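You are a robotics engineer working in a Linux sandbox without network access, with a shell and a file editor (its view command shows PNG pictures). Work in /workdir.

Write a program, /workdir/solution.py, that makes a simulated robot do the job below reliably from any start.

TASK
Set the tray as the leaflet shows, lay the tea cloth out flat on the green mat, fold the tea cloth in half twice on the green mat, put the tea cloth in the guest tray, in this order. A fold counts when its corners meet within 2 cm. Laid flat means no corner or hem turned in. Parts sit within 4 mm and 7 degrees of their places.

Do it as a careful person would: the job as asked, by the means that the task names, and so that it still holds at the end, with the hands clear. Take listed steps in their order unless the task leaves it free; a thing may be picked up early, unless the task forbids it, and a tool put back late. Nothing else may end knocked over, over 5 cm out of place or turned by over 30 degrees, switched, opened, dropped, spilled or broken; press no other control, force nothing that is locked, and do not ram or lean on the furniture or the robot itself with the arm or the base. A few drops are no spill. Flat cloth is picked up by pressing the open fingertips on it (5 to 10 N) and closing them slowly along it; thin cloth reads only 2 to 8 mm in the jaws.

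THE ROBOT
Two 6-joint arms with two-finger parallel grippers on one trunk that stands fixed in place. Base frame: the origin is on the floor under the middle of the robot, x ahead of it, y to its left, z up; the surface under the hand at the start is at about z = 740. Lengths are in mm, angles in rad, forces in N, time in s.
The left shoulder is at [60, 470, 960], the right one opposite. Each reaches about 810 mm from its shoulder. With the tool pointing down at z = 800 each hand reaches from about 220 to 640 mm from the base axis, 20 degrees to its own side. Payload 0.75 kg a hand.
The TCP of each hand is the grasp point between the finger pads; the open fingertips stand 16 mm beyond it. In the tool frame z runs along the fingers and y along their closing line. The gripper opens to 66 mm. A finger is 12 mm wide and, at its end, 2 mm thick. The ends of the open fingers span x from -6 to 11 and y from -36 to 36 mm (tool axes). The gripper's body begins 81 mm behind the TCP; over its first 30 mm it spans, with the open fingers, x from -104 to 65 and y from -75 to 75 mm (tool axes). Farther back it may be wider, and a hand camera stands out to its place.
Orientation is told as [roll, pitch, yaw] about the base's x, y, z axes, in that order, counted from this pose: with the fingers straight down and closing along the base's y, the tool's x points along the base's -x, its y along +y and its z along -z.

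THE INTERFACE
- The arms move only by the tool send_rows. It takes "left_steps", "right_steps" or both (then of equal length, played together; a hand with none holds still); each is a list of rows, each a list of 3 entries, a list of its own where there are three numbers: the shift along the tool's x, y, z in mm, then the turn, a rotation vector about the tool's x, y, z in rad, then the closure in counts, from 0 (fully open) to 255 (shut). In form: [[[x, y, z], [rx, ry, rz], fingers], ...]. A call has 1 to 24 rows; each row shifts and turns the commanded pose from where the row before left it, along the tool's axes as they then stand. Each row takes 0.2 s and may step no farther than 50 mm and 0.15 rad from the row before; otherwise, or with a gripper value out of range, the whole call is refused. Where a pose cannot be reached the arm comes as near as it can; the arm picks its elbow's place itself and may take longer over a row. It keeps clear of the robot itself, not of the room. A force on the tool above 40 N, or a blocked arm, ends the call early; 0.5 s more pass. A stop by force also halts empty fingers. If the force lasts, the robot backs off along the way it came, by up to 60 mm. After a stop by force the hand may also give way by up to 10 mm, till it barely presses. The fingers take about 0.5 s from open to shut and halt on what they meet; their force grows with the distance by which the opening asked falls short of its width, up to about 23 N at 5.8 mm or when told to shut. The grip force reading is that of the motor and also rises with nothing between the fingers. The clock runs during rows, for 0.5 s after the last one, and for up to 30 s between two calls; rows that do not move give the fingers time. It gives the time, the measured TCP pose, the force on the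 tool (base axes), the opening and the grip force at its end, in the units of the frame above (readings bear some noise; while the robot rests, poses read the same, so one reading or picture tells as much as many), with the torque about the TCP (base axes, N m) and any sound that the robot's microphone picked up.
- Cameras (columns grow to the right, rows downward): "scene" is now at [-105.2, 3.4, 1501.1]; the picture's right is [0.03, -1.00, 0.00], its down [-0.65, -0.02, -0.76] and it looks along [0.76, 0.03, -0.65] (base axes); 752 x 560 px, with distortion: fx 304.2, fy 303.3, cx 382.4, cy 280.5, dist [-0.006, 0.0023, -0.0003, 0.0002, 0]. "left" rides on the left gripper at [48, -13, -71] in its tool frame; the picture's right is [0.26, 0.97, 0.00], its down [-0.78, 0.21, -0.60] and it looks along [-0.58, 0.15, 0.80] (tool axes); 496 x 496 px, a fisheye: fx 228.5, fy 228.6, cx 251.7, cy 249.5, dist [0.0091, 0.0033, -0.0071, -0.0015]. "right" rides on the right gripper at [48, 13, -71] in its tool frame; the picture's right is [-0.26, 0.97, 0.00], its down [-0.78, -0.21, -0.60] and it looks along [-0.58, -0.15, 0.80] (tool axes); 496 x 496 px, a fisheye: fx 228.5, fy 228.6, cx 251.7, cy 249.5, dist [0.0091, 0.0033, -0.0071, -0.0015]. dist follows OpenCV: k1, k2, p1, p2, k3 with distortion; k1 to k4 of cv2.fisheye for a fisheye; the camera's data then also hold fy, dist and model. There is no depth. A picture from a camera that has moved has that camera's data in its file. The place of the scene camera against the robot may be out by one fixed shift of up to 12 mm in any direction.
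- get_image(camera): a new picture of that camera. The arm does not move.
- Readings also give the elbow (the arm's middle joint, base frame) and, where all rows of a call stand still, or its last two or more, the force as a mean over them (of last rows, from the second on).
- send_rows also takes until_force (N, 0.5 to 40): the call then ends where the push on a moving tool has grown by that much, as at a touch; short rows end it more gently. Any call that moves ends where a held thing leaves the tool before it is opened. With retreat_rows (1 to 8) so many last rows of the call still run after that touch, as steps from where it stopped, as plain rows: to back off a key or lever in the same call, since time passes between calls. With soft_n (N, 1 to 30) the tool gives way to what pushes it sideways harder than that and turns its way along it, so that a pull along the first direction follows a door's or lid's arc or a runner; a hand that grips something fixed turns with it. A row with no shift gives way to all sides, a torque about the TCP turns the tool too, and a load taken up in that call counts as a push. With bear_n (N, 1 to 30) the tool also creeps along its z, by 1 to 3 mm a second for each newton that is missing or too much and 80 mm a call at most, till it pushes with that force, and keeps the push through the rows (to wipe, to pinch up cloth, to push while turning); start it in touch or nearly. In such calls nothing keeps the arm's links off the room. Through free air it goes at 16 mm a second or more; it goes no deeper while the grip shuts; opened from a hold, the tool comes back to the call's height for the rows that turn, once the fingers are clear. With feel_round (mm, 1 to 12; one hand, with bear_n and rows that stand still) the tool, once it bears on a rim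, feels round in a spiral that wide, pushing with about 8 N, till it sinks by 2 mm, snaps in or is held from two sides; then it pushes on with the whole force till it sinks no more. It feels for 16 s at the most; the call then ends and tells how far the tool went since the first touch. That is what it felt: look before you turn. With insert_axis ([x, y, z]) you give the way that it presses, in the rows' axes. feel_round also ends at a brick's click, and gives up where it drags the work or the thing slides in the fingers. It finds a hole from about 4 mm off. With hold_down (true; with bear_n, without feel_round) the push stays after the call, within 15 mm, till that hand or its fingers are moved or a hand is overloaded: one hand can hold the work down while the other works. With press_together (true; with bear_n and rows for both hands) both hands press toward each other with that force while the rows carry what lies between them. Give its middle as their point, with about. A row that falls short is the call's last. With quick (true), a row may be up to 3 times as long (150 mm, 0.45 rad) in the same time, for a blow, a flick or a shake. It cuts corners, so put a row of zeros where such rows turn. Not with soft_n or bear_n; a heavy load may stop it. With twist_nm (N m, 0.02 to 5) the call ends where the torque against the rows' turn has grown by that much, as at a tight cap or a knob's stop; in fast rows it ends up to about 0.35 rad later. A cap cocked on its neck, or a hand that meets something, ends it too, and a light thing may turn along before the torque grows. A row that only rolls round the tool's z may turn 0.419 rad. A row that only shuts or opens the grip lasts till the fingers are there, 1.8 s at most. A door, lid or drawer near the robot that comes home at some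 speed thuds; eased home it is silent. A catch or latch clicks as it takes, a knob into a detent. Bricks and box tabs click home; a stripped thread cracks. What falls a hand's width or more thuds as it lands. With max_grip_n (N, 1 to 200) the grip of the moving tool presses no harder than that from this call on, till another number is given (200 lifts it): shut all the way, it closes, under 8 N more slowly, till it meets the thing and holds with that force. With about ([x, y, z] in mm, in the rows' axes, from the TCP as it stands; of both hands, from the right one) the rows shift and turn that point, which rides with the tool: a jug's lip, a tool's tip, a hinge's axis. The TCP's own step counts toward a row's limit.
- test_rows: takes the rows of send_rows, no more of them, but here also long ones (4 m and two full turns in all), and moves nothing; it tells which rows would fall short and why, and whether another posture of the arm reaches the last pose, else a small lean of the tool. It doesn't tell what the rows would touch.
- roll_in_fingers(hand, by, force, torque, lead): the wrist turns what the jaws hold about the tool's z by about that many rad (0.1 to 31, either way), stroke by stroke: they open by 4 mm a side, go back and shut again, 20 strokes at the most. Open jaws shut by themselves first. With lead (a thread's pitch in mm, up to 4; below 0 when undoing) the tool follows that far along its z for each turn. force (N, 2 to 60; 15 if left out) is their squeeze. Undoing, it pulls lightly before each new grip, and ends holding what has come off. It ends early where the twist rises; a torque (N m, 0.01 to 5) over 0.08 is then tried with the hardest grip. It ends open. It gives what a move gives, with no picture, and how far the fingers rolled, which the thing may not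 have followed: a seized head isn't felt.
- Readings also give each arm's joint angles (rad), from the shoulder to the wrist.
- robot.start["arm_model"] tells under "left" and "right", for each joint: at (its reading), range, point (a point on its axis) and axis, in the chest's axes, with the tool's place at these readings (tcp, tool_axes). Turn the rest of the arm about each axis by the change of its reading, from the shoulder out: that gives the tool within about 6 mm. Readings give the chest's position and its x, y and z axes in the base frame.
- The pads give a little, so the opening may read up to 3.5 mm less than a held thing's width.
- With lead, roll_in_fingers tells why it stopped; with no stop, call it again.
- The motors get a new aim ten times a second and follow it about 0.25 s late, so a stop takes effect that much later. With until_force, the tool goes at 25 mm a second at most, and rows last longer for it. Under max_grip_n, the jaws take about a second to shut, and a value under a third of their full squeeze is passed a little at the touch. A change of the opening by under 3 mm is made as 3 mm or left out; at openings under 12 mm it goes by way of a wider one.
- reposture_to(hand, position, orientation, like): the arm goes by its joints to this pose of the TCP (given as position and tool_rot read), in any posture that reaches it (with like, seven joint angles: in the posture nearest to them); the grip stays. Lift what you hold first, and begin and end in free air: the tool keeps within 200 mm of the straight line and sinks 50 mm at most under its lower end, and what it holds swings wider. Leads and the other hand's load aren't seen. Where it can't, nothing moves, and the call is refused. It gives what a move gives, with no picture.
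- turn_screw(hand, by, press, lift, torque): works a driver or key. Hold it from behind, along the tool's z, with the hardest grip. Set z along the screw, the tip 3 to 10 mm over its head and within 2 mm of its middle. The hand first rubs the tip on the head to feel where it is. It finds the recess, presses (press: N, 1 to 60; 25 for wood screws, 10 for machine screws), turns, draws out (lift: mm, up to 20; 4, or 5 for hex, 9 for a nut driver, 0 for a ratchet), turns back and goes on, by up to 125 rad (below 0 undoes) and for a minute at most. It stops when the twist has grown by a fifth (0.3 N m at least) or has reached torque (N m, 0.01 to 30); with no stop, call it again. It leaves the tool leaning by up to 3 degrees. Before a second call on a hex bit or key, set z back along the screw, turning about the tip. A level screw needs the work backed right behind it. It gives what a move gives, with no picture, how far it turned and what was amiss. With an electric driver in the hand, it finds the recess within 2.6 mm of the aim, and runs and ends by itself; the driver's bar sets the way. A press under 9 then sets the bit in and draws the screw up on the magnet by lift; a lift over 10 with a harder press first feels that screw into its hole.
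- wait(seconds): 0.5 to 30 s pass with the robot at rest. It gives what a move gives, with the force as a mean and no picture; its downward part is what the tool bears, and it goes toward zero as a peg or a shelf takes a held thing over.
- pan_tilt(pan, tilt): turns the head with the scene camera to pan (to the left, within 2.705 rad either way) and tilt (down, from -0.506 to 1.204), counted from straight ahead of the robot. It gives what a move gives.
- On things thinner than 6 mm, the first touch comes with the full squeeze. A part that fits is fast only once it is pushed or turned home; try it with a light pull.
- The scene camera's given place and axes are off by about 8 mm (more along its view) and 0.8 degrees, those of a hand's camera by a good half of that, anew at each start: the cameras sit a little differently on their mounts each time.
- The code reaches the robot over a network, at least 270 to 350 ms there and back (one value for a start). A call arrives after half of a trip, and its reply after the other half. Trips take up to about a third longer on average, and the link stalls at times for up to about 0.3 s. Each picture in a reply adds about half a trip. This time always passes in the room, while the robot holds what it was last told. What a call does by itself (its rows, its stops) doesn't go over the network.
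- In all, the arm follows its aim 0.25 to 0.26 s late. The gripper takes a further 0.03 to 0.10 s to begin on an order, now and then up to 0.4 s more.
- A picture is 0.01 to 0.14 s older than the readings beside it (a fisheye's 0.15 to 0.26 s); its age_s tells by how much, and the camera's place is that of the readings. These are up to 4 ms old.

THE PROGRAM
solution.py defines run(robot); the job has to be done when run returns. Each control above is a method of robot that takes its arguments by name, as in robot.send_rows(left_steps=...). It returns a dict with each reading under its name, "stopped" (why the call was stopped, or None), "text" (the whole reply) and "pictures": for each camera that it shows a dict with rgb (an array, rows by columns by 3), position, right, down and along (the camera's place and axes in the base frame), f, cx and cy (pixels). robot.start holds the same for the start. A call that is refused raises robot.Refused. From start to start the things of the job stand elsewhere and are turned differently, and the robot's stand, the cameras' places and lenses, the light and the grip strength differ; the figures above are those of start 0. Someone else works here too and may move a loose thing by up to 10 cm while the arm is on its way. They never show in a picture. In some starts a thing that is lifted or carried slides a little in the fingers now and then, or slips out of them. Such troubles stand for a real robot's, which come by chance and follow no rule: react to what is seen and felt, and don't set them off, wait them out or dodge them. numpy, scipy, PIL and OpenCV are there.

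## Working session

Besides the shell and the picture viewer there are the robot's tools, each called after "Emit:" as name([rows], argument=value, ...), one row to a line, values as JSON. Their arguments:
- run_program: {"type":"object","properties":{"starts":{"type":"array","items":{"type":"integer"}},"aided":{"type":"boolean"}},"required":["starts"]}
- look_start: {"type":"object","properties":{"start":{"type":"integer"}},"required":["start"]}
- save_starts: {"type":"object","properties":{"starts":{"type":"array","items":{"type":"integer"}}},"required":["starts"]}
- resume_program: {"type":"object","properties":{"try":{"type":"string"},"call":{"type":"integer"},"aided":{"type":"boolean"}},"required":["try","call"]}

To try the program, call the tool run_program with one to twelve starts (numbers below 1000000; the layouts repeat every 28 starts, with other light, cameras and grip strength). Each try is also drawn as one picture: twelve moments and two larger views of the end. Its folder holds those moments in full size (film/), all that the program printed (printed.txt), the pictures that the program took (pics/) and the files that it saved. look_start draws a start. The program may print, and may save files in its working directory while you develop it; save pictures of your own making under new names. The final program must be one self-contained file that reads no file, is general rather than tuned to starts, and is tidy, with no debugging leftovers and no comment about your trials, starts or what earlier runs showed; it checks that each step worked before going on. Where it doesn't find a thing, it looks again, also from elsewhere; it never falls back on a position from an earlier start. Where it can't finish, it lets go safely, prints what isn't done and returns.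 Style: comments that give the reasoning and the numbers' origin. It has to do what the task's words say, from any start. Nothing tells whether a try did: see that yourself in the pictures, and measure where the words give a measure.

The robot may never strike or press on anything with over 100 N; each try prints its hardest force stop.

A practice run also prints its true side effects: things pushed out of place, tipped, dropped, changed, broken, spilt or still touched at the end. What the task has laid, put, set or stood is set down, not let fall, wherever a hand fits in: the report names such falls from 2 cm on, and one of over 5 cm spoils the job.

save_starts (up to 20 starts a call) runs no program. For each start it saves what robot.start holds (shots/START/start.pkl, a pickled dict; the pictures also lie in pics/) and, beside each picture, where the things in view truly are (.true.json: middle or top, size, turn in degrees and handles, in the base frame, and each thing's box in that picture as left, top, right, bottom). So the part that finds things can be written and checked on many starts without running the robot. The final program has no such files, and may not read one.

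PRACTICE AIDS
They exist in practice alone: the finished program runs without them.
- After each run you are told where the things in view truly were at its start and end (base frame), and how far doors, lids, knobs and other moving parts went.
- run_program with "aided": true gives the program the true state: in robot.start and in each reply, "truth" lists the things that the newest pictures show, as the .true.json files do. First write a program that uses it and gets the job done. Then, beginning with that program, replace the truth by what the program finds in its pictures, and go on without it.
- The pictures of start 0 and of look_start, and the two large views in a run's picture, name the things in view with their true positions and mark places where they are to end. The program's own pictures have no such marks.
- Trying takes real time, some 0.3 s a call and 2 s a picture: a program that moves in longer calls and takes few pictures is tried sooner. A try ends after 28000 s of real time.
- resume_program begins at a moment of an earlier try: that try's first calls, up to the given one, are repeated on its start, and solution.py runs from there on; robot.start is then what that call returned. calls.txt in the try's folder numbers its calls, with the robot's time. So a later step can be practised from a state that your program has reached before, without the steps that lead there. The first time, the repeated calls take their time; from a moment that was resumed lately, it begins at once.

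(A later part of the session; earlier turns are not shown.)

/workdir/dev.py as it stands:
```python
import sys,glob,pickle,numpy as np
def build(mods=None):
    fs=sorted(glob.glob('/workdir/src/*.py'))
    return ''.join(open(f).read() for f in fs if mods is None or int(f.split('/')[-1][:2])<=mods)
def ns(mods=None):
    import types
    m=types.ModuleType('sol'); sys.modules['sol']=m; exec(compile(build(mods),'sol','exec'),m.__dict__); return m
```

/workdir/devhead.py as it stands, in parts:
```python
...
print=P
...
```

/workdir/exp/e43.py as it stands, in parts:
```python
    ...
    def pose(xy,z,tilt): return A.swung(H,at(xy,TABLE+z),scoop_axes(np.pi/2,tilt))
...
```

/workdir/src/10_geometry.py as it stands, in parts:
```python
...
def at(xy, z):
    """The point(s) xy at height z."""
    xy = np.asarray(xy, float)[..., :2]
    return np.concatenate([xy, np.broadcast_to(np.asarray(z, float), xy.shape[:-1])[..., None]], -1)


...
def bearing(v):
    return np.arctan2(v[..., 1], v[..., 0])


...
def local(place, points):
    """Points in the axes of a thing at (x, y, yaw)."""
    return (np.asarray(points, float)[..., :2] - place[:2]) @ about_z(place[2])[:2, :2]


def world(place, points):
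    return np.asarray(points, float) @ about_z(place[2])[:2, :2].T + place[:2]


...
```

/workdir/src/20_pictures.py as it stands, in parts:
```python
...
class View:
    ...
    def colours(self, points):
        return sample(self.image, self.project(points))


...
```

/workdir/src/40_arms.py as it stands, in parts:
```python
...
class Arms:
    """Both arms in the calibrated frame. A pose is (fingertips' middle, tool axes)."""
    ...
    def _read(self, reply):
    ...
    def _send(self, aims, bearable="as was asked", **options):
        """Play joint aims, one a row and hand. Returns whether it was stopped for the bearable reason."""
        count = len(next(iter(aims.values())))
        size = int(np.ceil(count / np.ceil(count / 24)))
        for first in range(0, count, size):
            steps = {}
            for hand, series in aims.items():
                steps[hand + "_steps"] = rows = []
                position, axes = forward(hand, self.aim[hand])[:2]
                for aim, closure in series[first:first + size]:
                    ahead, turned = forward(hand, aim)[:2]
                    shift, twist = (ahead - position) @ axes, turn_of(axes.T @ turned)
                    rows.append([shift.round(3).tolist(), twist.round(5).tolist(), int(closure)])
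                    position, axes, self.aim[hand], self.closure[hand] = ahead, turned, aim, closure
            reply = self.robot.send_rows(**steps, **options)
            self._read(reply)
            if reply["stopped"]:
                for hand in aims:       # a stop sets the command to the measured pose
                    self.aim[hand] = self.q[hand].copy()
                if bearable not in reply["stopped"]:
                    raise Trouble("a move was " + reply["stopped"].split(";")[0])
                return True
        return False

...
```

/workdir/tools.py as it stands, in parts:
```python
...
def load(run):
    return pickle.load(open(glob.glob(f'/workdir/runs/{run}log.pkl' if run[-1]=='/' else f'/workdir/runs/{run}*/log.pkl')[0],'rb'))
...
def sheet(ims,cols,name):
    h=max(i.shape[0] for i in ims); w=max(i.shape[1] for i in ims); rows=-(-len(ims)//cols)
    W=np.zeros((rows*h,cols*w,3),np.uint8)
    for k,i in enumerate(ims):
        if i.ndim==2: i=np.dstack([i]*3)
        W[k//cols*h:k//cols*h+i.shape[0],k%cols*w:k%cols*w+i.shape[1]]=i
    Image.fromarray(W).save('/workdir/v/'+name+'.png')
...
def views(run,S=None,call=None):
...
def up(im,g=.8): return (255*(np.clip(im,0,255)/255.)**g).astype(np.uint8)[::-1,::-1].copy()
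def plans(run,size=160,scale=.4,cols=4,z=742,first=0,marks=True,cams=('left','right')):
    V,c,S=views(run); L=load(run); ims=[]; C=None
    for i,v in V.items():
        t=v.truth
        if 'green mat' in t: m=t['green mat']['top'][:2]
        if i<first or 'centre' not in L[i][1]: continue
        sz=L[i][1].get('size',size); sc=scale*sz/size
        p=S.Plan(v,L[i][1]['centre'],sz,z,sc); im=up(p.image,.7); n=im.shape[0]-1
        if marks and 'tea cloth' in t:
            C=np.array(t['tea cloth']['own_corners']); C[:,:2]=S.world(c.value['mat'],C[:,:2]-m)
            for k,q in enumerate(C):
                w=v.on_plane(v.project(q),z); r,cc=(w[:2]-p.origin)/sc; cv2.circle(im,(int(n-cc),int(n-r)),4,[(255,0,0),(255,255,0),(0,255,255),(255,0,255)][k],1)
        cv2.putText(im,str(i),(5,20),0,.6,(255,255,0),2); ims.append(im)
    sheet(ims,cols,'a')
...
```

```bash
cd /workdir; ls runs | tr '\n' ' '
```

```text
003_start0 004_start0 005_start0 005_start1 005_start14 005_start20 005_start22 005_start7 006_start14 007_start14 008_start14 009_start14 010_start14 011_start14 012_start14 013_start14 014_start14 015_start14 016_start14 017_start14 018_start14 019_start14 020_start14 020_start20 020_start3 021_start14 021_start20 021_start3 022_start14 022_start20 022_start3 023_start14 024_start14 025_start14 026_start14 027_start14 028_start14 029_start14 030_start14 031_start14 032_start1 032_start18 032_start2 032_start22 032_start26 032_start8 033_start18 034_start22 035_start1 035_start16 035_start17 035_start2 035_start21 035_start26 035_start8 035_start9 036_start1 037_start26 038_start22 039_start18 040_start1 041_start22 042_start1 043_start1 044_start1 045_start22 046_start26 047_start22 048_start22 049_start22 050_start1 051_start22 052_start18 053_start18 054_start18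 055_start22 056_start26 057_start22 058_start26 059_start22 060_start22 061_start22 062_start22 063_start22 064_start22 065_start22 066_start22 067_start22 068_start22 069_start22 070_start22 071_start22 072_start22 073_start22 074_start22 075_start22 076_start22 077_start22 078_start22 079_start22 080_start22 081_start22 082_start22 # notes (dev only)
```

```bash
cd /workdir; for s in 1 2 8 9 16 17 21 26; do echo == $s; grep -v "SNAP" runs/035_start$s/out.txt | cut -c1-170 | head -40; done
```

```text
== 1
[30] SURVEY in t 45 area 0.28 box 163 181 0.32 791.00 [[303, 311, 750], [321, 142, 749], [456, 152, 745], [458, 329, 745]] [170, 177, 156, 135, 221, 232]
[30] > out_of_basket
[41] > recover the tea cloth could not be pinched in its basket
[45] SURVEY recover t 76 area 0.28 box 163 182 0.32 791.00 [[303, 309, 750], [321, 140, 750], [456, 151, 745], [457, 329, 745]] [170, 178, 155, 135, 220, 233]
[45] > out_of_basket
[63] SURVEY out_of_basket t 122 area 0.42 box 217 316 0.46 789.00 [[338, 223, 745], [407, 96, 741], [482, -119, 741], [535, 113, 741]] [145, 238, 226, 228, 371, 129]
[63] > draw_out True
[67] > recover a corner of the tea cloth is not where it was
[71] SURVEY recover t 140 area 0.42 box 217 317 0.46 789.00 [[338, 223, 745], [407, 96, 741], [482, -119, 741], [535, 113, 741]] [145, 238, 226, 228, 371, 129]
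[71] > draw_out True
[87] SURVEY draw_out t 178 area 0.47 box 191 369 0.51 778.00 [[334, 67, 741], [439, -57, 741], [562, -220, 748], [558, -12, 741]] [162, 208, 238, 204, 367, 127]
[87] > hang_and_lay False True {'left': [335.0, 67.0], 'right': [563.0, -12.0]}
[107] SURVEY hang_and_lay t 234 area 0.86 lack 4.3 0.90 766.00 [[619, 81, 764], [347, 85, 741], [337, -215, 743], [594, -158, 741]] [272, 263, 240, 300, 409, 346]
[107] > stroke {'left': ([628.0, 62.0], [-1.0, 17.0]), 'right': ([358.0, -202.0], [-9.0, 3.0])}
[109] > recover the left hand can't reach [628.  62. 742.]
[113] SURVEY recover t 250 area 0.86 lack 4.3 0.90 766.00 [[619, 81, 764], [347, 85, 741], [337, -215, 743], [594, -158, 741]] [272, 263, 240, 300, 409, 346]
[113] > stroke {'left': ([629.0, 62.0], [-2.0, 18.0]), 'right': ([358.0, -202.0], [-9.0, 4.0])}
[115] > recover the left hand can't reach [629.  62. 742.]
[119] SURVEY recover t 266 area 0.86 box 314 300 0.90 766.00 [[619, 81, 764], [347, 85, 741], [337, -215, 743], [594, -158, 741]] [272, 263, 240, 300, 409, 346]
[119] > hang_and_lay True True {'left': [348.0, 86.0], 'right': [341.0, -220.0]}
[130] STOP stopped in row 5 (left hand): the held thing left the tool; the commanded pose is now the measured one
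[130] > recover a move was stopped in row 5 (left hand): the held thing left the tool
[137] SURVEY recover t 305 area 0.88 box 304 301 0.90 757.00 [[621, 90, 754], [332, 73, 741], [328, -205, 752], [588, -176, 741]] [289, 262, 268, 278, 416, 357]
[137] > hang_and_lay True True {'left': [633.0, 86.0], 'right': [337.0, 70.0]}
[161] SURVEY hang_and_lay t 371 area 0.93 box 304 301 0.95 753.00 [[303, 85, 741], [305, -204, 741], [580, -234, 744], [585, 47, 741]] [289, 281, 285, 277, 422, 376]
[161] > hang_and_lay True True {'left': [309.0, 84.0], 'right': [307.0, -205.0]}
[182] SURVEY hang_and_lay t 424 area 0.90 box 285 304 0.93 764.00 [[293, 84, 745], [319, -196, 748], [601, -178, 744], [556, 100, 741]] [281, 282, 263, 283, 404, 379]
[182] > hang_and_lay True True {'left': [299.0, 86.0], 'right': [331.0, -198.0]}
[207] SURVEY hang_and_lay t 488 area 0.87 lack 3.9 0.90 764.00 [[303, 88, 744], [302, -177, 748], [577, -213, 744], [585, 86, 741]] [265, 299, 282, 277, 407, 386]
[207] > stroke {'left': ([575.0, 62.0], [17.0, 9.0]), 'right': ([334.0, -156.0], [-18.0, -23.0])}
[215] SURVEY stroke t 509 area 0.95 lack 0.8 0.98 750.00 [[303, 76, 744], [305, -213, 749], [598, -212, 744], [599, 85, 741]] [289, 297, 296, 293, 412, 419]
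[215] > first_fold
[219] near left [([606.7, 77.3], 102, 2.4), ([302.3, 74.4], 73, 2.7)] [[605.6539670963035, 82.23442068880455], [308.6238456270112, 76.61037507948804]]
[219] near right [([303.9, -210.8], 83, 0.5), ([609.0, -208.7], 79, 3.5)] [[308.1520396719524, -217.33236175855603], [605.3278588898805, -209.38146141277588]]
[234] SURVEY first_fold t 550 area 0.49 box 159 303 0.52 763.00 [[386, 92, 742], [401, -206, 741], [402, -212, 746], [380, 81, 743]] [298, 294, 13, 6, 304, 288]
[234] > second_fold
[249] SURVEY second_fold t 590 area 0.32 box 214 168 0.33 770.00 [[317, 5, 746], [306, -42, 741], [383, -18, 743], [402, -30, 741]] [48, 22, 92, 81, 70, 97]
[249] real 908.94
== 2
[30] SURVEY in t 46 area 0.28 box 163 183 0.32 791.00 [[287, 369, 750], [302, 200, 749], [437, 209, 745], [442, 386, 745]] [170, 177, 156, 135, 219, 233]
[30] > out_of_basket
[41] > recover the tea cloth could not be pinched in its basket
[45] SURVEY recover t 81 area 0.28 box 162 185 0.33 790.00 [[285, 367, 751], [304, 198, 752], [437, 207, 746], [441, 386, 751]] [170, 179, 157, 133, 221, 233]
[45] > out_of_basket
[65] SURVEY out_of_basket t 129 area 0.32 box 160 342 0.36 801.00 [[333, 355, 745], [327, 192, 770], [385, 14, 741], [452, 280, 759]] [163, 274, 141, 187, 345, 153]
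[65] > draw_out True
[69] > recover a corner of the tea cloth is not where it was
[73] SURVEY recover t 148 area 0.32 box 161 342 0.36 801.00 [[333, 355, 745], [327, 192, 770], [385, 14, 741], [452, 280, 759]] [163, 274, 141, 187, 345, 153]
[73] > draw_out True
[77] > recover a corner of the tea cloth is not where it was
[81] SURVEY recover t 166 area 0.32 box 160 342 0.36 801.00 [[333, 355, 745], [327, 192, 770], [385, 14, 741], [452, 280, 759]] [163, 274, 141, 187, 345, 153]
[81] > draw_out True
[84] > recover a corner of the tea cloth is not where it was
[88] SURVEY recover t 183 area 0.32 box 159 342 0.36 801.00 [[333, 355, 745], [327, 192, 770], [385, 14, 741], [452, 280, 759]] [163, 274, 141, 187, 345, 153]
[88] > draw_out True
[92] > recover a corner of the tea cloth is not where it was
[96] SURVEY recover t 201 area 0.32 box 160 342 0.36 801.00 [[333, 355, 745], [327, 192, 770], [385, 14, 741], [452, 280, 759]] [163, 274, 141, 187, 345, 153]
[96] > draw_out True
[100] > recover a corner of the tea cloth is not where it was
[104] SURVEY recover t 219 area 0.31 box 160 342 0.36 801.00 [[333, 355, 745], [327, 192, 770], [385, 14, 741], [452, 280, 759]] [163, 274, 141, 187, 345, 153]
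[104] > draw_out True
[108] > recover a corner of the tea cloth is not where it was
[112] SURVEY recover t 237 area 0.32 box 159 342 0.36 801.00 [[333, 355, 745], [327, 192, 770], [385, 14, 741], [452, 280, 759]] [163, 274, 141, 187, 345, 153]
[112] > draw_out True
[116] > recover a corner of the tea cloth is not where it was
[120] SURVEY recover t 255 area 0.32 box 160 342 0.36 801.00 [[333, 355, 745], [327, 192, 770], [385, 14, 741], [452, 280, 759]] [163, 274, 141, 187, 345, 153]
[120] > draw_out True
[124] > recover a corner of the tea cloth is not where it was
[128] SURVEY recover t 273 area 0.32 box 160 342 0.36 801.00 [[333, 355, 745], [327, 192, 770], [385, 14, 741], [452, 280, 759]] [163, 274, 141, 187, 345, 153]
[128] > draw_out True
[132] > recover a corner of the tea cloth is not where it was
[136] SURVEY recover t 291 area 0.32 box 160 342 0.36 801.00 [[333, 355, 745], [327, 192, 770], [385, 14, 741], [452, 280, 759]] [163, 274, 141, 187, 345, 153]
[136] > draw_out True
[140] > recover a corner of the tea cloth is not where it was
[144] SURVEY recover t 310 area 0.32 box 159 342 0.36 801.00 [[333, 355, 745], [327, 192, 770], [385, 14, 741], [452, 280, 759]] [163, 274, 141, 187, 345, 153]
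[144] > draw_out True
[148] > recover a corner of the tea cloth is not where it was
[152] SURVEY recover t 328 area 0.32 box 160 342 0.36 801.00 [[333, 355, 745], [327, 192, 770], [385, 14, 741], [452, 280, 759]] [163, 274, 141, 187, 345, 153]
[152] > draw_out True
== 8
[30] SURVEY in t 44 area 0.28 box 163 178 0.32 791.00 [[287, 217, 750], [337, 55, 749], [467, 91, 745], [435, 265, 745]] [170, 177, 156, 135, 220, 232]
[30] > out_of_basket
[41] > recover the tea cloth could not be pinched in its basket
[45] SURVEY recover t 75 area 0.28 box 163 179 0.32 791.00 [[286, 214, 750], [338, 52, 750], [468, 90, 745], [434, 264, 746]] [170, 177, 156, 135, 220, 233]
[45] > out_of_basket
[66] SURVEY out_of_basket t 126 area 0.37 box 222 287 0.42 801.00 [[336, 199, 745], [377, 61, 765], [447, -129, 741], [492, 136, 781]] [144, 269, 168, 202, 346, 137]
[66] > draw_out True
[69] > recover a corner of the tea cloth is not where it was
[73] SURVEY recover t 142 area 0.37 box 222 288 0.42 801.00 [[336, 199, 745], [377, 61, 765], [447, -129, 741], [492, 136, 781]] [144, 269, 168, 202, 346, 137]
[73] > draw_out True
[87] SURVEY draw_out t 175 area 0.50 box 202 364 0.55 793.00 [[390, 62, 793], [425, -48, 741], [515, -286, 752], [577, -35, 741]] [115, 259, 211, 254, 370, 153]
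[87] > hang_and_lay False True {'left': [574.0, -34.0], 'right': [516.0, -290.0]}
[116] STOP stopped in row 3 (right hand): the force on the tool changed by as much as was asked; the commanded pose now l
[130] SURVEY hang_and_lay t 339 area 0.53 box 259 240 0.55 779.00 [[363, -16, 741], [495, -172, 741], [613, -240, 755], [624, 6, 741]] [204, 246, 262, 136, 336, 220]
[130] > hang_and_lay False True {'left': [359.0, -16.0], 'right': [619.0, 3.0]}
[135] > recover the left hand can't reach [386. -41. 741.]
[140] SURVEY recover t 358 area 0.53 box 259 240 0.55 779.00 [[363, -16, 741], [495, -172, 741], [613, -240, 755], [624, 6, 741]] [204, 246, 262, 136, 336, 220]
[140] > hang_and_lay True False {'left': [358.0, -16.0], 'right': [612.0, -228.0]}
[153] STOP stopped in row 8 (left hand): the force on the tool changed by as much as was asked; the commanded pose now li
[165] SURVEY hang_and_lay t 425 area 0.34 box 145 348 0.38 771.00 [[335, 46, 744], [365, -181, 741], [314, -304, 766], [450, -179, 744]] [229, 185, 253, 133, 351, 85]
[165] > hang_and_lay False True {'left': [331.0, 46.0], 'right': [449.0, -182.0]}
[183] > recover the right hand can't reach [ 594. -222.  738.]
[194] SURVEY recover t 490 area 0.56 box 257 268 0.57 775.00 [[658, -22, 741], [390, -93, 766], [452, -196, 745], [551, -224, 741]] [277, 103, 229, 120, 270, 208]
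[194] > hang_and_lay True True {'left': [379.0, -110.0], 'right': [589.0, -289.0]}
[207] STOP stopped in row 2 (left hand): the force on the tool changed by as much as was asked; the commanded pose now li
[220] SURVEY hang_and_lay t 560 area 0.53 box 292 246 0.58 770.00 [[566, -131, 749], [326, 33, 746], [406, -209, 741], [369, -263, 741]] [291, 65, 237, 255, 178, 299]
[220] > hang_and_lay False True {'left': [326.0, 35.0], 'right': [565.0, -130.0]}
[240] SURVEY hang_and_lay t 611 area 0.88 lack 3.5 0.92 757.00 [[632, -257, 752], [625, 25, 747], [336, 33, 747], [347, -243, 757]] [282, 276, 285, 289, 414, 386]
[240] > stroke {'left': ([614.0, 5.0], [8.0, 15.0]), 'right': ([355.0, -225.0], [-8.0, -26.0])}
[251] SURVEY stroke t 635 area 0.93 lack 1.8 0.96 756.00 [[637, -261, 747], [628, 32, 745], [331, 21, 747], [349, -261, 756]] [293, 283, 288, 297, 416, 405]
[251] > stroke {'left': ([616.0, 10.0], [11.0, 10.0]), 'right': ([373.0, -256.0], [-20.0, 6.0])}
[257] > recover the left hand can't reach [627.  20. 736.]
[262] SURVEY recover t 658 area 0.90 box 305 291 0.95 756.00 [[632, -264, 746], [627, 24, 741], [332, 24, 748], [341, -249, 756]] [288, 273, 291, 295, 416, 395]
[262] > hang_and_lay True True {'left': [624.0, 19.0], 'right': [330.0, 23.0]}
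[287] SURVEY hang_and_lay t 727 area 0.91 lack 2.6 0.94 756.00 [[600, 38, 748], [312, 20, 741], [313, -256, 751], [583, -253, 756]] [289, 270, 291, 276, 411, 385]
[287] > stroke {'left': ([325.0, 3.0], [-7.0, 18.0]), 'right': ([580.0, -241.0], [12.0, -12.0])}
[294] SURVEY stroke t 746 area 0.95 lack 1.0 0.97 753.00 [[600, 39, 747], [306, 38, 744], [306, -253, 750], [589, -255, 753]] [294, 283, 294, 291, 414, 407]
[294] > first_fold
[298] near left [([596.5, 38.3], 70, 1.0), ([302.8, 39.6], 89, 2.9)] [[597.3060770928037, 38.749358352330916], [301.0899600448029, 39.669459038802565]]
[298] near right [([296.8, -252.1], 83, 1.7), ([595.8, -253.8], 86, 6.7)] [[307.94842708972567, -254.58599844121974], [595.5357658487465, -258.07657425908474]]
== 9
[30] SURVEY in t 49 area 0.27 box 162 183 0.33 791.00 [[295, 403, 750], [313, 234, 749], [448, 244, 745], [450, 422, 745]] [170, 178, 156, 135, 221, 233]
[30] > out_of_basket
[49] SURVEY out_of_basket t 96 area 0.60 box 281 282 0.60 782.00 [[243, 141, 741], [484, -13, 741], [452, 234, 755], [352, 323, 745]] [286, 134, 212, 249, 229, 361]
[49] > hang_and_lay True True {'left': [240.0, 136.0], 'right': [482.0, -20.0]}
[54] > recover the right hand can't reach [450.   8. 741.]
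[58] SURVEY recover t 116 area 0.60 box 281 282 0.60 782.00 [[243, 141, 741], [484, -13, 741], [452, 234, 755], [352, 323, 745]] [286, 134, 212, 249, 229, 361]
[58] > hang_and_lay True True {'left': [240.0, 136.0], 'right': [483.0, -20.0]}
[63] > recover the right hand can't reach [449.   8. 741.]
[67] SURVEY recover t 135 area 0.60 box 281 283 0.60 782.00 [[243, 141, 741], [484, -13, 741], [452, 234, 755], [352, 323, 745]] [286, 134, 212, 249, 229, 361]
[67] > hang_and_lay False True {'left': [505.0, 274.0], 'right': [482.0, -19.0]}
[86] > recover a corner of the tea cloth is not where it was
[105] SURVEY recover t 321 area 0.60 box 281 282 0.60 782.00 [[243, 141, 741], [484, -13, 741], [452, 234, 755], [352, 323, 745]] [286, 134, 212, 249, 229, 361]
[105] > hang_and_lay True True {'left': [240.0, 136.0], 'right': [482.0, -20.0]}
[122] > recover the hands would touch each other
[127] Traceback (most recent call last):
  File "solution.py", line 1222, in spread
    self.hang_and_lay(*pair)
    ~~~~~~~~~~~~~~~~~^^^^^^^
  File "solution.py", line 1590, in f
    self.last=name; return getattr(Cloth,name)(self,*a,**k)
                           ~~~~~~~~~~~~~~~~~~~^^^^^^^^^^^^^
  File "solution.py", line 1378, in hang_and_lay
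    self.unpinch(HANDS, 50.0)
    ~~~~~~~~~~~~^^^^^^^^^^^^^
  File "solution.py", line 1161, in unpinch
    self.bear_down(pressing, PINCH_FORCE - 1)
    ~~~~~~~~~~~~~~^^^^^^^^^^^^^^^^^^^^^^^^^^^
  File "solution.py", line 1119, in bear_down
    self.arms.move({hand: (point - 2 * UP, axes) for hand, (point, axes) in poses.items()}, SLOW, free=False)
    ~~~~~~~~~~~~~~^^^^^^^^^^^^^^^^^^^^^^^^^^^^^^^^^^^^^^^^^^^^^^^^^^^^^^^^^^^^^^^^^^^^^^^^^^^^^^^^^^^^^^^^^^^
  File "solution.py", line 625, in move
    raise Trouble("the hands would touch each other")
<run_path>.Trouble: the hands would touch each other

During handling of the above exception, another exception occurred:

Traceback (most recent call last):
  File "solution.py", line 1567, in go
    try: f(Rec(robot))
         ~^^^^^^^^^^^^
== 16
[30] SURVEY in t 47 area 0.28 box 163 182 0.32 791.00 [[310, 364, 750], [322, 195, 749], [457, 200, 745], [465, 377, 745]] [169, 177, 156, 135, 220, 231]
[30] > out_of_basket
[40] > recover the tea cloth could not be pinched in its basket
[45] SURVEY recover t 78 area 0.28 box 163 183 0.33 791.00 [[311, 363, 752], [322, 193, 750], [457, 199, 745], [465, 378, 754]] [170, 179, 155, 135, 220, 234]
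[45] > out_of_basket
[63] SURVEY out_of_basket t 124 area 0.35 box 193 312 0.38 802.00 [[376, 299, 745], [366, 166, 741], [482, -31, 752], [484, 229, 777]] [133, 260, 129, 229, 347, 134]
[63] > draw_out True
[66] > recover a corner of the tea cloth is not where it was
[70] SURVEY recover t 141 area 0.35 box 194 313 0.38 802.00 [[376, 299, 745], [366, 166, 741], [482, -31, 752], [484, 229, 777]] [133, 260, 129, 229, 347, 134]
[70] > draw_out True
[87] SURVEY draw_out t 184 area 0.43 box 226 316 0.49 769.00 [[334, 138, 741], [433, 20, 741], [517, -193, 750], [547, 68, 741]] [154, 263, 224, 229, 378, 124]
[87] > hang_and_lay False False {'left': [333.0, 135.0], 'right': [548.0, 62.0]}
[93] > recover the right hand can't reach [522.  43. 741.]
[98] SURVEY recover t 206 area 0.43 box 226 316 0.49 769.00 [[334, 138, 741], [433, 20, 741], [517, -193, 750], [547, 68, 741]] [154, 263, 224, 229, 378, 124]
[98] > hang_and_lay False True {'left': [334.0, 134.0], 'right': [548.0, 63.0]}
[104] > recover the right hand can't reach [522.  43. 741.]
[109] SURVEY recover t 227 area 0.43 box 226 316 0.49 769.00 [[334, 138, 741], [433, 20, 741], [517, -193, 750], [547, 68, 741]] [154, 263, 224, 229, 378, 124]
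[109] > hang_and_lay True False {'left': [333.0, 135.0], 'right': [525.0, -194.0]}
[120] STOP stopped in row 4 (right hand): the force on the tool changed by as much as was asked; the commanded pose now l
[131] SURVEY hang_and_lay t 289 area 0.41 box 174 381 0.43 779.00 [[341, 184, 767], [405, -26, 742], [319, -193, 745], [461, -9, 751]] [220, 232, 227, 188, 378, 59]
[131] > hang_and_lay False True {'left': [352.0, 183.0], 'right': [467.0, -14.0]}
[145] STOP stopped in row 3 (right hand): the force on the tool changed by as much as was asked; the commanded pose now l
[153] SURVEY hang_and_lay t 346 area 0.79 box 310 281 0.83 770.00 [[627, 137, 766], [364, 126, 741], [345, -125, 741], [624, -109, 743]] [263, 279, 246, 252, 385, 350]
[153] > hang_and_lay True True {'left': [351.0, -141.0], 'right': [621.0, -121.0]}
[193] SURVEY hang_and_lay t 497 area 0.78 lack 7.6 0.81 769.00 [[578, -149, 752], [554, 121, 741], [334, 124, 741], [306, -121, 742]] [271, 247, 273, 220, 366, 347]
[193] > stroke {'left': ([562.0, 92.0], [32.0, 28.0]), 'right': ([323.0, -112.0], [-19.0, -24.0])}
[202] SURVEY stroke t 519 area 0.82 lack 6.2 0.86 765.00 [[591, -132, 752], [576, 138, 741], [311, 118, 741], [312, -134, 745]] [270, 252, 279, 266, 375, 379]
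[202] > stroke {'left': ([328.0, 101.0], [-10.0, 25.0]), 'right': ([582.0, -118.0], [11.0, -22.0])}
[203] > recover the right hand can't reach [ 582. -118.  740.]
[207] SURVEY recover t 534 area 0.82 lack 6.2 0.86 765.00 [[591, -132, 752], [576, 138, 741], [311, 118, 741], [312, -134, 745]] [270, 252, 279, 266, 375, 379]
[207] > stroke {'left': ([329.0, 102.0], [-10.0, 25.0]), 'right': ([582.0, -118.0], [13.0, -21.0])}
[214] SURVEY stroke t 553 area 0.88 lack 3.4 0.92 764.00 [[601, -150, 745], [576, 130, 741], [297, 147, 741], [311, -125, 743]] [281, 272, 291, 280, 425, 368]
[214] > stroke {'left': ([584.0, 98.0], [11.0, 23.0]), 'right': ([327.0, -111.0], [-14.0, -23.0])}
[222] SURVEY stroke t 574 area 0.85 lack 4.7 0.89 763.00 [[602, -136, 749], [582, 138, 741], [304, 128, 741], [321, -139, 743]] [275, 268, 281, 278, 398, 381]
[222] > stroke {'left': ([591.0, 105.0], [3.0, 18.0]), 'right': ([336.0, -125.0], [-10.0, -17.0])}
[229] SURVEY stroke t 593 area 0.85 lack 4.7 0.89 762.00 [[611, -125, 749], [576, 147, 741], [299, 122, 741], [327, -139, 742]] [274, 262, 284, 278, 398, 379]
[229] > hang_and_lay True True {'left': [300.0, 122.0], 'right': [322.0, -143.0]}
[252] SURVEY hang_and_lay t 654 area 0.82 lack 6.0 0.85 767.00 [[566, -170, 748], [574, 109, 741], [301, 142, 743], [311, -127, 744]] [279, 269, 259, 275, 409, 353]
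[252] > stroke {'left': ([581.0, 76.0], [27.0, 47.0]), 'right': ([330.0, -118.0], [-28.0, -3.0])}
[261] SURVEY stroke t 677 area 0.87 lack 4.1 0.90 756.00 [[590, -128, 751], [591, 143, 741], [314, 159, 741], [304, -103, 749]] [271, 262, 287, 277, 398, 378]
== 17
[30] SURVEY in t 49 area 0.28 box 163 184 0.32 791.00 [[329, 367, 750], [299, 200, 749], [431, 172, 745], [483, 342, 745]] [170, 178, 156, 135, 220, 232]
[30] > out_of_basket
[47] SURVEY out_of_basket t 97 area 0.55 box 259 295 0.55 787.00 [[256, 112, 741], [477, -71, 741], [436, 180, 764], [348, 269, 746]] [287, 125, 182, 254, 192, 364]
[47] > hang_and_lay True True {'left': [255.0, 110.0], 'right': [478.0, -74.0]}
[63] > recover the hands would touch each other
[68] Traceback (most recent call last):
  File "solution.py", line 1222, in spread
    self.hang_and_lay(*pair)
    ~~~~~~~~~~~~~~~~~^^^^^^^
  File "solution.py", line 1590, in f
    self.last=name; return getattr(Cloth,name)(self,*a,**k)
                           ~~~~~~~~~~~~~~~~~~~^^^^^^^^^^^^^
  File "solution.py", line 1378, in hang_and_lay
    self.unpinch(HANDS, 50.0)
    ~~~~~~~~~~~~^^^^^^^^^^^^^
  File "solution.py", line 1161, in unpinch
    self.bear_down(pressing, PINCH_FORCE - 1)
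    ~~~~~~~~~~~~~~^^^^^^^^^^^^^^^^^^^^^^^^^^^
  File "solution.py", line 1119, in bear_down
    self.arms.move({hand: (point - 2 * UP, axes) for hand, (point, axes) in poses.items()}, SLOW, free=False)
    ~~~~~~~~~~~~~~^^^^^^^^^^^^^^^^^^^^^^^^^^^^^^^^^^^^^^^^^^^^^^^^^^^^^^^^^^^^^^^^^^^^^^^^^^^^^^^^^^^^^^^^^^^
  File "solution.py", line 625, in move
    raise Trouble("the hands would touch each other")
<run_path>.Trouble: the hands would touch each other

During handling of the above exception, another exception occurred:

Traceback (most recent call last):
  File "solution.py", line 1567, in go
    try: f(Rec(robot))
         ~^^^^^^^^^^^^
  File "solution.py", line 1605, in run
    J=job(A,x); s=J.spread(); J.first_fold(s); s=J.survey(); J.second_fold(s); J.survey()
                  ~~~~~~~~^^
  File "solution.py", line 1228, in spread
    self.recover(trouble)
    ~~~~~~~~~~~~^^^^^^^^^
  File "solution.py", line 1590, in f
    self.last=name; return getattr(Cloth,name)(self,*a,**k)
                           ~~~~~~~~~~~~~~~~~~~^^^^^^^^^^^^^
== 21
[30] SURVEY in t 45 area 0.27 box 162 181 0.32 791.00 [[308, 321, 750], [303, 151, 749], [438, 143, 745], [464, 318, 745]] [170, 177, 156, 135, 220, 232]
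[30] > out_of_basket
[48] SURVEY out_of_basket t 96 area 0.58 box 259 293 0.58 795.00 [[262, 41, 741], [485, -126, 742], [422, 133, 773], [339, 215, 746]] [279, 117, 190, 267, 185, 371]
[48] > hang_and_lay True True {'left': [258.0, 40.0], 'right': [485.0, -125.0]}
[64] > recover the hands would touch each other
[69] Traceback (most recent call last):
  File "solution.py", line 1222, in spread
    self.hang_and_lay(*pair)
    ~~~~~~~~~~~~~~~~~^^^^^^^
  File "solution.py", line 1590, in f
    self.last=name; return getattr(Cloth,name)(self,*a,**k)
                           ~~~~~~~~~~~~~~~~~~~^^^^^^^^^^^^^
  File "solution.py", line 1378, in hang_and_lay
    self.unpinch(HANDS, 50.0)
    ~~~~~~~~~~~~^^^^^^^^^^^^^
  File "solution.py", line 1161, in unpinch
    self.bear_down(pressing, PINCH_FORCE - 1)
    ~~~~~~~~~~~~~~^^^^^^^^^^^^^^^^^^^^^^^^^^^
  File "solution.py", line 1119, in bear_down
    self.arms.move({hand: (point - 2 * UP, axes) for hand, (point, axes) in poses.items()}, SLOW, free=False)
    ~~~~~~~~~~~~~~^^^^^^^^^^^^^^^^^^^^^^^^^^^^^^^^^^^^^^^^^^^^^^^^^^^^^^^^^^^^^^^^^^^^^^^^^^^^^^^^^^^^^^^^^^^
  File "solution.py", line 625, in move
    raise Trouble("the hands would touch each other")
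<run_path>.Trouble: the hands would touch each other

During handling of the above exception, another exception occurred:

Traceback (most recent call last):
  File "solution.py", line 1567, in go
    try: f(Rec(robot))
         ~^^^^^^^^^^^^
  File "solution.py", line 1605, in run
    J=job(A,x); s=J.spread(); J.first_fold(s); s=J.survey(); J.second_fold(s); J.survey()
                  ~~~~~~~~^^
  File "solution.py", line 1228, in spread
    self.recover(trouble)
    ~~~~~~~~~~~~^^^^^^^^^
  File "solution.py", line 1590, in f
    self.last=name; return getattr(Cloth,name)(self,*a,**k)
                           ~~~~~~~~~~~~~~~~~~~^^^^^^^^^^^^^
== 26
[30] SURVEY in t 44 area 0.28 box 164 182 0.32 791.00 [[289, 315, 750], [296, 145, 749], [431, 147, 745], [445, 324, 745]] [170, 178, 156, 135, 220, 233]
[30] > out_of_basket
[47] SURVEY out_of_basket t 89 area 0.45 box 257 240 0.48 788.00 [[325, 203, 745], [468, 101, 741], [487, -127, 741], [471, 125, 741]] [176, 253, 166, 229, 368, 24]
[47] > hang_and_lay True True {'left': [300.0, 106.0], 'right': [499.0, -100.0]}
[51] > recover a corner of the tea cloth is not where it was
[55] SURVEY recover t 106 area 0.45 box 245 267 0.48 788.00 [[325, 203, 745], [468, 101, 741], [487, -127, 741], [471, 125, 741]] [176, 253, 166, 229, 368, 24]
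[55] > hang_and_lay False True {'left': [517.0, 128.0], 'right': [464.0, -110.0]}
[59] > recover a corner of the tea cloth is not where it was
[63] SURVEY recover t 122 area 0.45 box 245 268 0.48 788.00 [[325, 203, 745], [468, 101, 741], [487, -127, 741], [471, 125, 741]] [176, 253, 166, 229, 368, 24]
[63] > hang_and_lay True True {'left': [300.0, 106.0], 'right': [465.0, -112.0]}
[67] > recover a corner of the tea cloth is not where it was
[71] SURVEY recover t 138 area 0.45 box 245 268 0.48 788.00 [[325, 203, 745], [468, 101, 741], [487, -127, 741], [471, 125, 741]] [176, 253, 166, 229, 368, 24]
[71] > hang_and_lay False True {'left': [518.0, 128.0], 'right': [465.0, -112.0]}
[75] > recover a corner of the tea cloth is not where it was
[79] SURVEY recover t 154 area 0.45 box 245 268 0.48 788.00 [[325, 203, 745], [468, 101, 741], [487, -127, 741], [471, 125, 741]] [176, 253, 166, 229, 368, 24]
[79] > hang_and_lay True True {'left': [300.0, 106.0], 'right': [465.0, -111.0]}
[83] > recover a corner of the tea cloth is not where it was
[87] SURVEY recover t 170 area 0.45 box 245 267 0.48 788.00 [[325, 203, 745], [468, 101, 741], [487, -127, 741], [471, 125, 741]] [176, 253, 166, 229, 368, 24]
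[87] > hang_and_lay False True {'left': [517.0, 127.0], 'right': [464.0, -110.0]}
[99] STOP stopped in row 6 (left hand): the force on the tool changed by as much as was asked; the commanded pose now li
[103] > recover the right hand can't reach [ 602. -152.  740.]
[113] SURVEY recover t 235 area 0.77 box 290 294 0.79 773.00 [[447, 126, 741], [358, -158, 742], [602, -209, 741], [602, 54, 741]] [298, 263, 171, 249, 369, 323]
[113] > hang_and_lay True True {'left': [445.0, 130.0], 'right': [358.0, -156.0]}
[133] SURVEY hang_and_lay t 287 area 0.92 box 299 299 0.96 753.00 [[306, 86, 749], [292, -192, 753], [580, -219, 741], [575, 60, 741]] [278, 279, 270, 289, 410, 379]
[133] > hang_and_lay True True {'left': [308.0, 88.0], 'right': [301.0, -191.0]}
[157] SURVEY hang_and_lay t 344 area 0.91 lack 2.3 0.95 756.00 [[306, 83, 745], [291, -195, 756], [574, -225, 741], [586, 63, 741]] [278, 288, 281, 285, 408, 392]
[157] > stroke {'left': ([572.0, 50.0], [24.0, 10.0]), 'right': ([315.0, -182.0], [-12.0, -15.0])}
[165] SURVEY stroke t 364 area 0.94 lack 1.1 0.98 748.00 [[311, 83, 746], [284, -204, 745], [576, -226, 741], [605, 65, 741]] [288, 292, 295, 293, 407, 419]
[165] > stroke {'left': ([326.0, 67.0], [-0.0, 9.0]), 'right': ([559.0, -206.0], [16.0, -10.0])}
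[173] SURVEY stroke t 384 area 0.96 lack 0.7 1.00 749.00 [[311, 87, 743], [294, -210, 747], [591, -225, 741], [605, 65, 741]] [297, 290, 295, 297, 419, 415]
[173] > first_fold
[177] near left [([608.4, 69.9], 93, 5.3), ([308.3, 89.2], 77, 1.7)] [[603.8583230186455, 66.30938317961277], [308.9949565740874, 89.04089223501435]]
[177] near right [([287.0, -205.1], 79, 3.3), ([592.2, -221.9], 93, 2.2)] [[295.6805156501235, -211.8684235877836], [590.542627466042, -224.21533075381308]]
[192] SURVEY first_fold t 430 area 0.52 box 170 304 0.56 768.00 [[391, 74, 741], [381, -221, 741], [417, -220, 741], [424, 73, 741]] [295, 293, 33, 36, 295, 297]
[192] > second_fold
[209] SURVEY second_fold t 473 area 0.33 box 223 173 0.35 773.00 [[309, 2, 741], [290, -12, 746], [420, -56, 741], [424, -19, 741]] [24, 37, 117, 137, 125, 134]
[209] real 734.29
```

```bash
cd /workdir; cat > /tmp/t3.py <<'EOF'
from tools import *
import dev
S=dev.ns(); np.set_printoptions(precision=0,suppress=True); ims=[]
for run in ['035_start%d/'%s for s in (1,2,8,9,16,17,21,26)]+['032_start%d/'%s for s in (1,2,8,18,22,26)]:
    V,c,_=views(run,S); L=load(run); A=S.Arms.__new__(S.Arms); A.calibration=c; A.q={};A.opening={};A.force={}
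    i0=[i for i,v in V.items() if i>30 and v.name=='left'][0]; v=V[i0]; T=V[30].truth; m=T['green mat']['top'][:2]
    C=np.array(T['tea cloth']['own_corners'],float); C[:,:2]=S.world(c.value['mat'],C[:,:2]-m); ctr=C[:,:2].mean(0); yaw=S.bearing(C[0,:2]-C[1,:2]+C[3,:2]-C[2,:2])-np.pi/2; pl=np.r_[ctr,yaw]
    g=np.moveaxis(np.mgrid[-120:120:.75,-120:120:.75],0,-1); im=up(v.colours(S.at(S.world(pl,g),752)),.6); out=[]
    w=66
    for i in range(i0,min(len(L),66)):
        n,k,r=L[i]
        if n!='send_rows': continue
        if w>30 and r['left_grip_width']<30 and 'left_steps' in k and A.pose('left')[0][2]<775:
            p,R=A.pose('left'); q=S.local(pl,p); d=S.local(np.r_[0,0,yaw],R[:,1]); res=L[i+2][2].get('left_grip_width'); out.append((q,S.bearing(d)*57.3%180,p[2],A.force['left'][2],w,res))
            for s_ in (1,-1):
                u=(120-(q+s_*d*w/2))/.75; cv2.circle(im,(int(u[1]),int(u[0])),5,(0,255,0) if res>.6 else (255,0,0),2)
        A._read(r); w=r['left_grip_width']
    print(run,[[np.round(x) if not np.isscalar(x) else round(float(x),1) for x in o] for o in out])
    for j,q in enumerate(S.local(pl,C)): u=(120-q)/.75; cv2.putText(im,str(j),(int(u[1]),int(u[0])),0,.5,(255,255,0),1)
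    cv2.putText(im,run,(5,15),0,.5,(255,255,0),1); ims.append(im)
sheet(ims,5,'a')
EOF
python3 /tmp/t3.py 2>&1
```

```text
035_start1/ [[array([-49., -60.]), 132.7, 751.2, 9.2, 57.4, 0.0], [array([ 48., -62.]), 42.4, 748.3, 6.3, 57.8, 2.8]]
035_start2/ [[array([-48., -59.]), 133.6, 751.2, 8.7, 57.9, 0.0], [array([ 57., -59.]), 48.9, 754.4, 6.0, 57.9, 2.4]]
035_start8/ [[array([-50., -61.]), 133.1, 752.6, 6.1, 57.7, 0.0], [array([ 57., -61.]), 50.2, 755.3, 7.9, 57.7, 2.1]]
035_start9/ [[array([-47., -58.]), 132.6, 748.8, 5.4, 57.9, 2.2]]
035_start16/ [[array([-49., -59.]), 131.9, 750.8, 8.6, 56.9, 0.0], [array([ 49., -62.]), 42.7, 751.5, 7.8, 57.8, 2.3]]
035_start17/ [[array([-48., -55.]), 131.7, 748.0, 9.0, 57.3, 2.1], [array([ -47., -178.]), 98.7, 743.7, 6.9, 42.0, 2.3]]
035_start21/ [[array([-48., -58.]), 132.4, 746.4, 6.6, 57.6, 2.4], [array([ -56., -201.]), 93.5, 743.9, 7.7, 42.0, 2.4]]
035_start26/ [[array([ 42., -66.]), 40.0, 746.5, 5.0, 58.0, 2.7]]
032_start1/ [[array([-44., -58.]), 136.5, 745.8, 6.1, 57.8, 2.4]]
032_start2/ [[array([-42., -58.]), 136.6, 746.6, 8.5, 57.9, 2.4]]
032_start8/ [[array([-41., -61.]), 136.7, 749.6, 9.3, 57.7, 1.8]]
032_start18/ [[array([-51., -54.]), 132.2, 744.5, 6.8, 57.7, 2.6]]
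032_start22/ [[array([-41., -58.]), 137.1, 746.0, 8.2, 57.6, 2.2]]
032_start26/ [[array([-44., -58.]), 136.0, 746.5, 8.2, 57.2, 2.3]]
```

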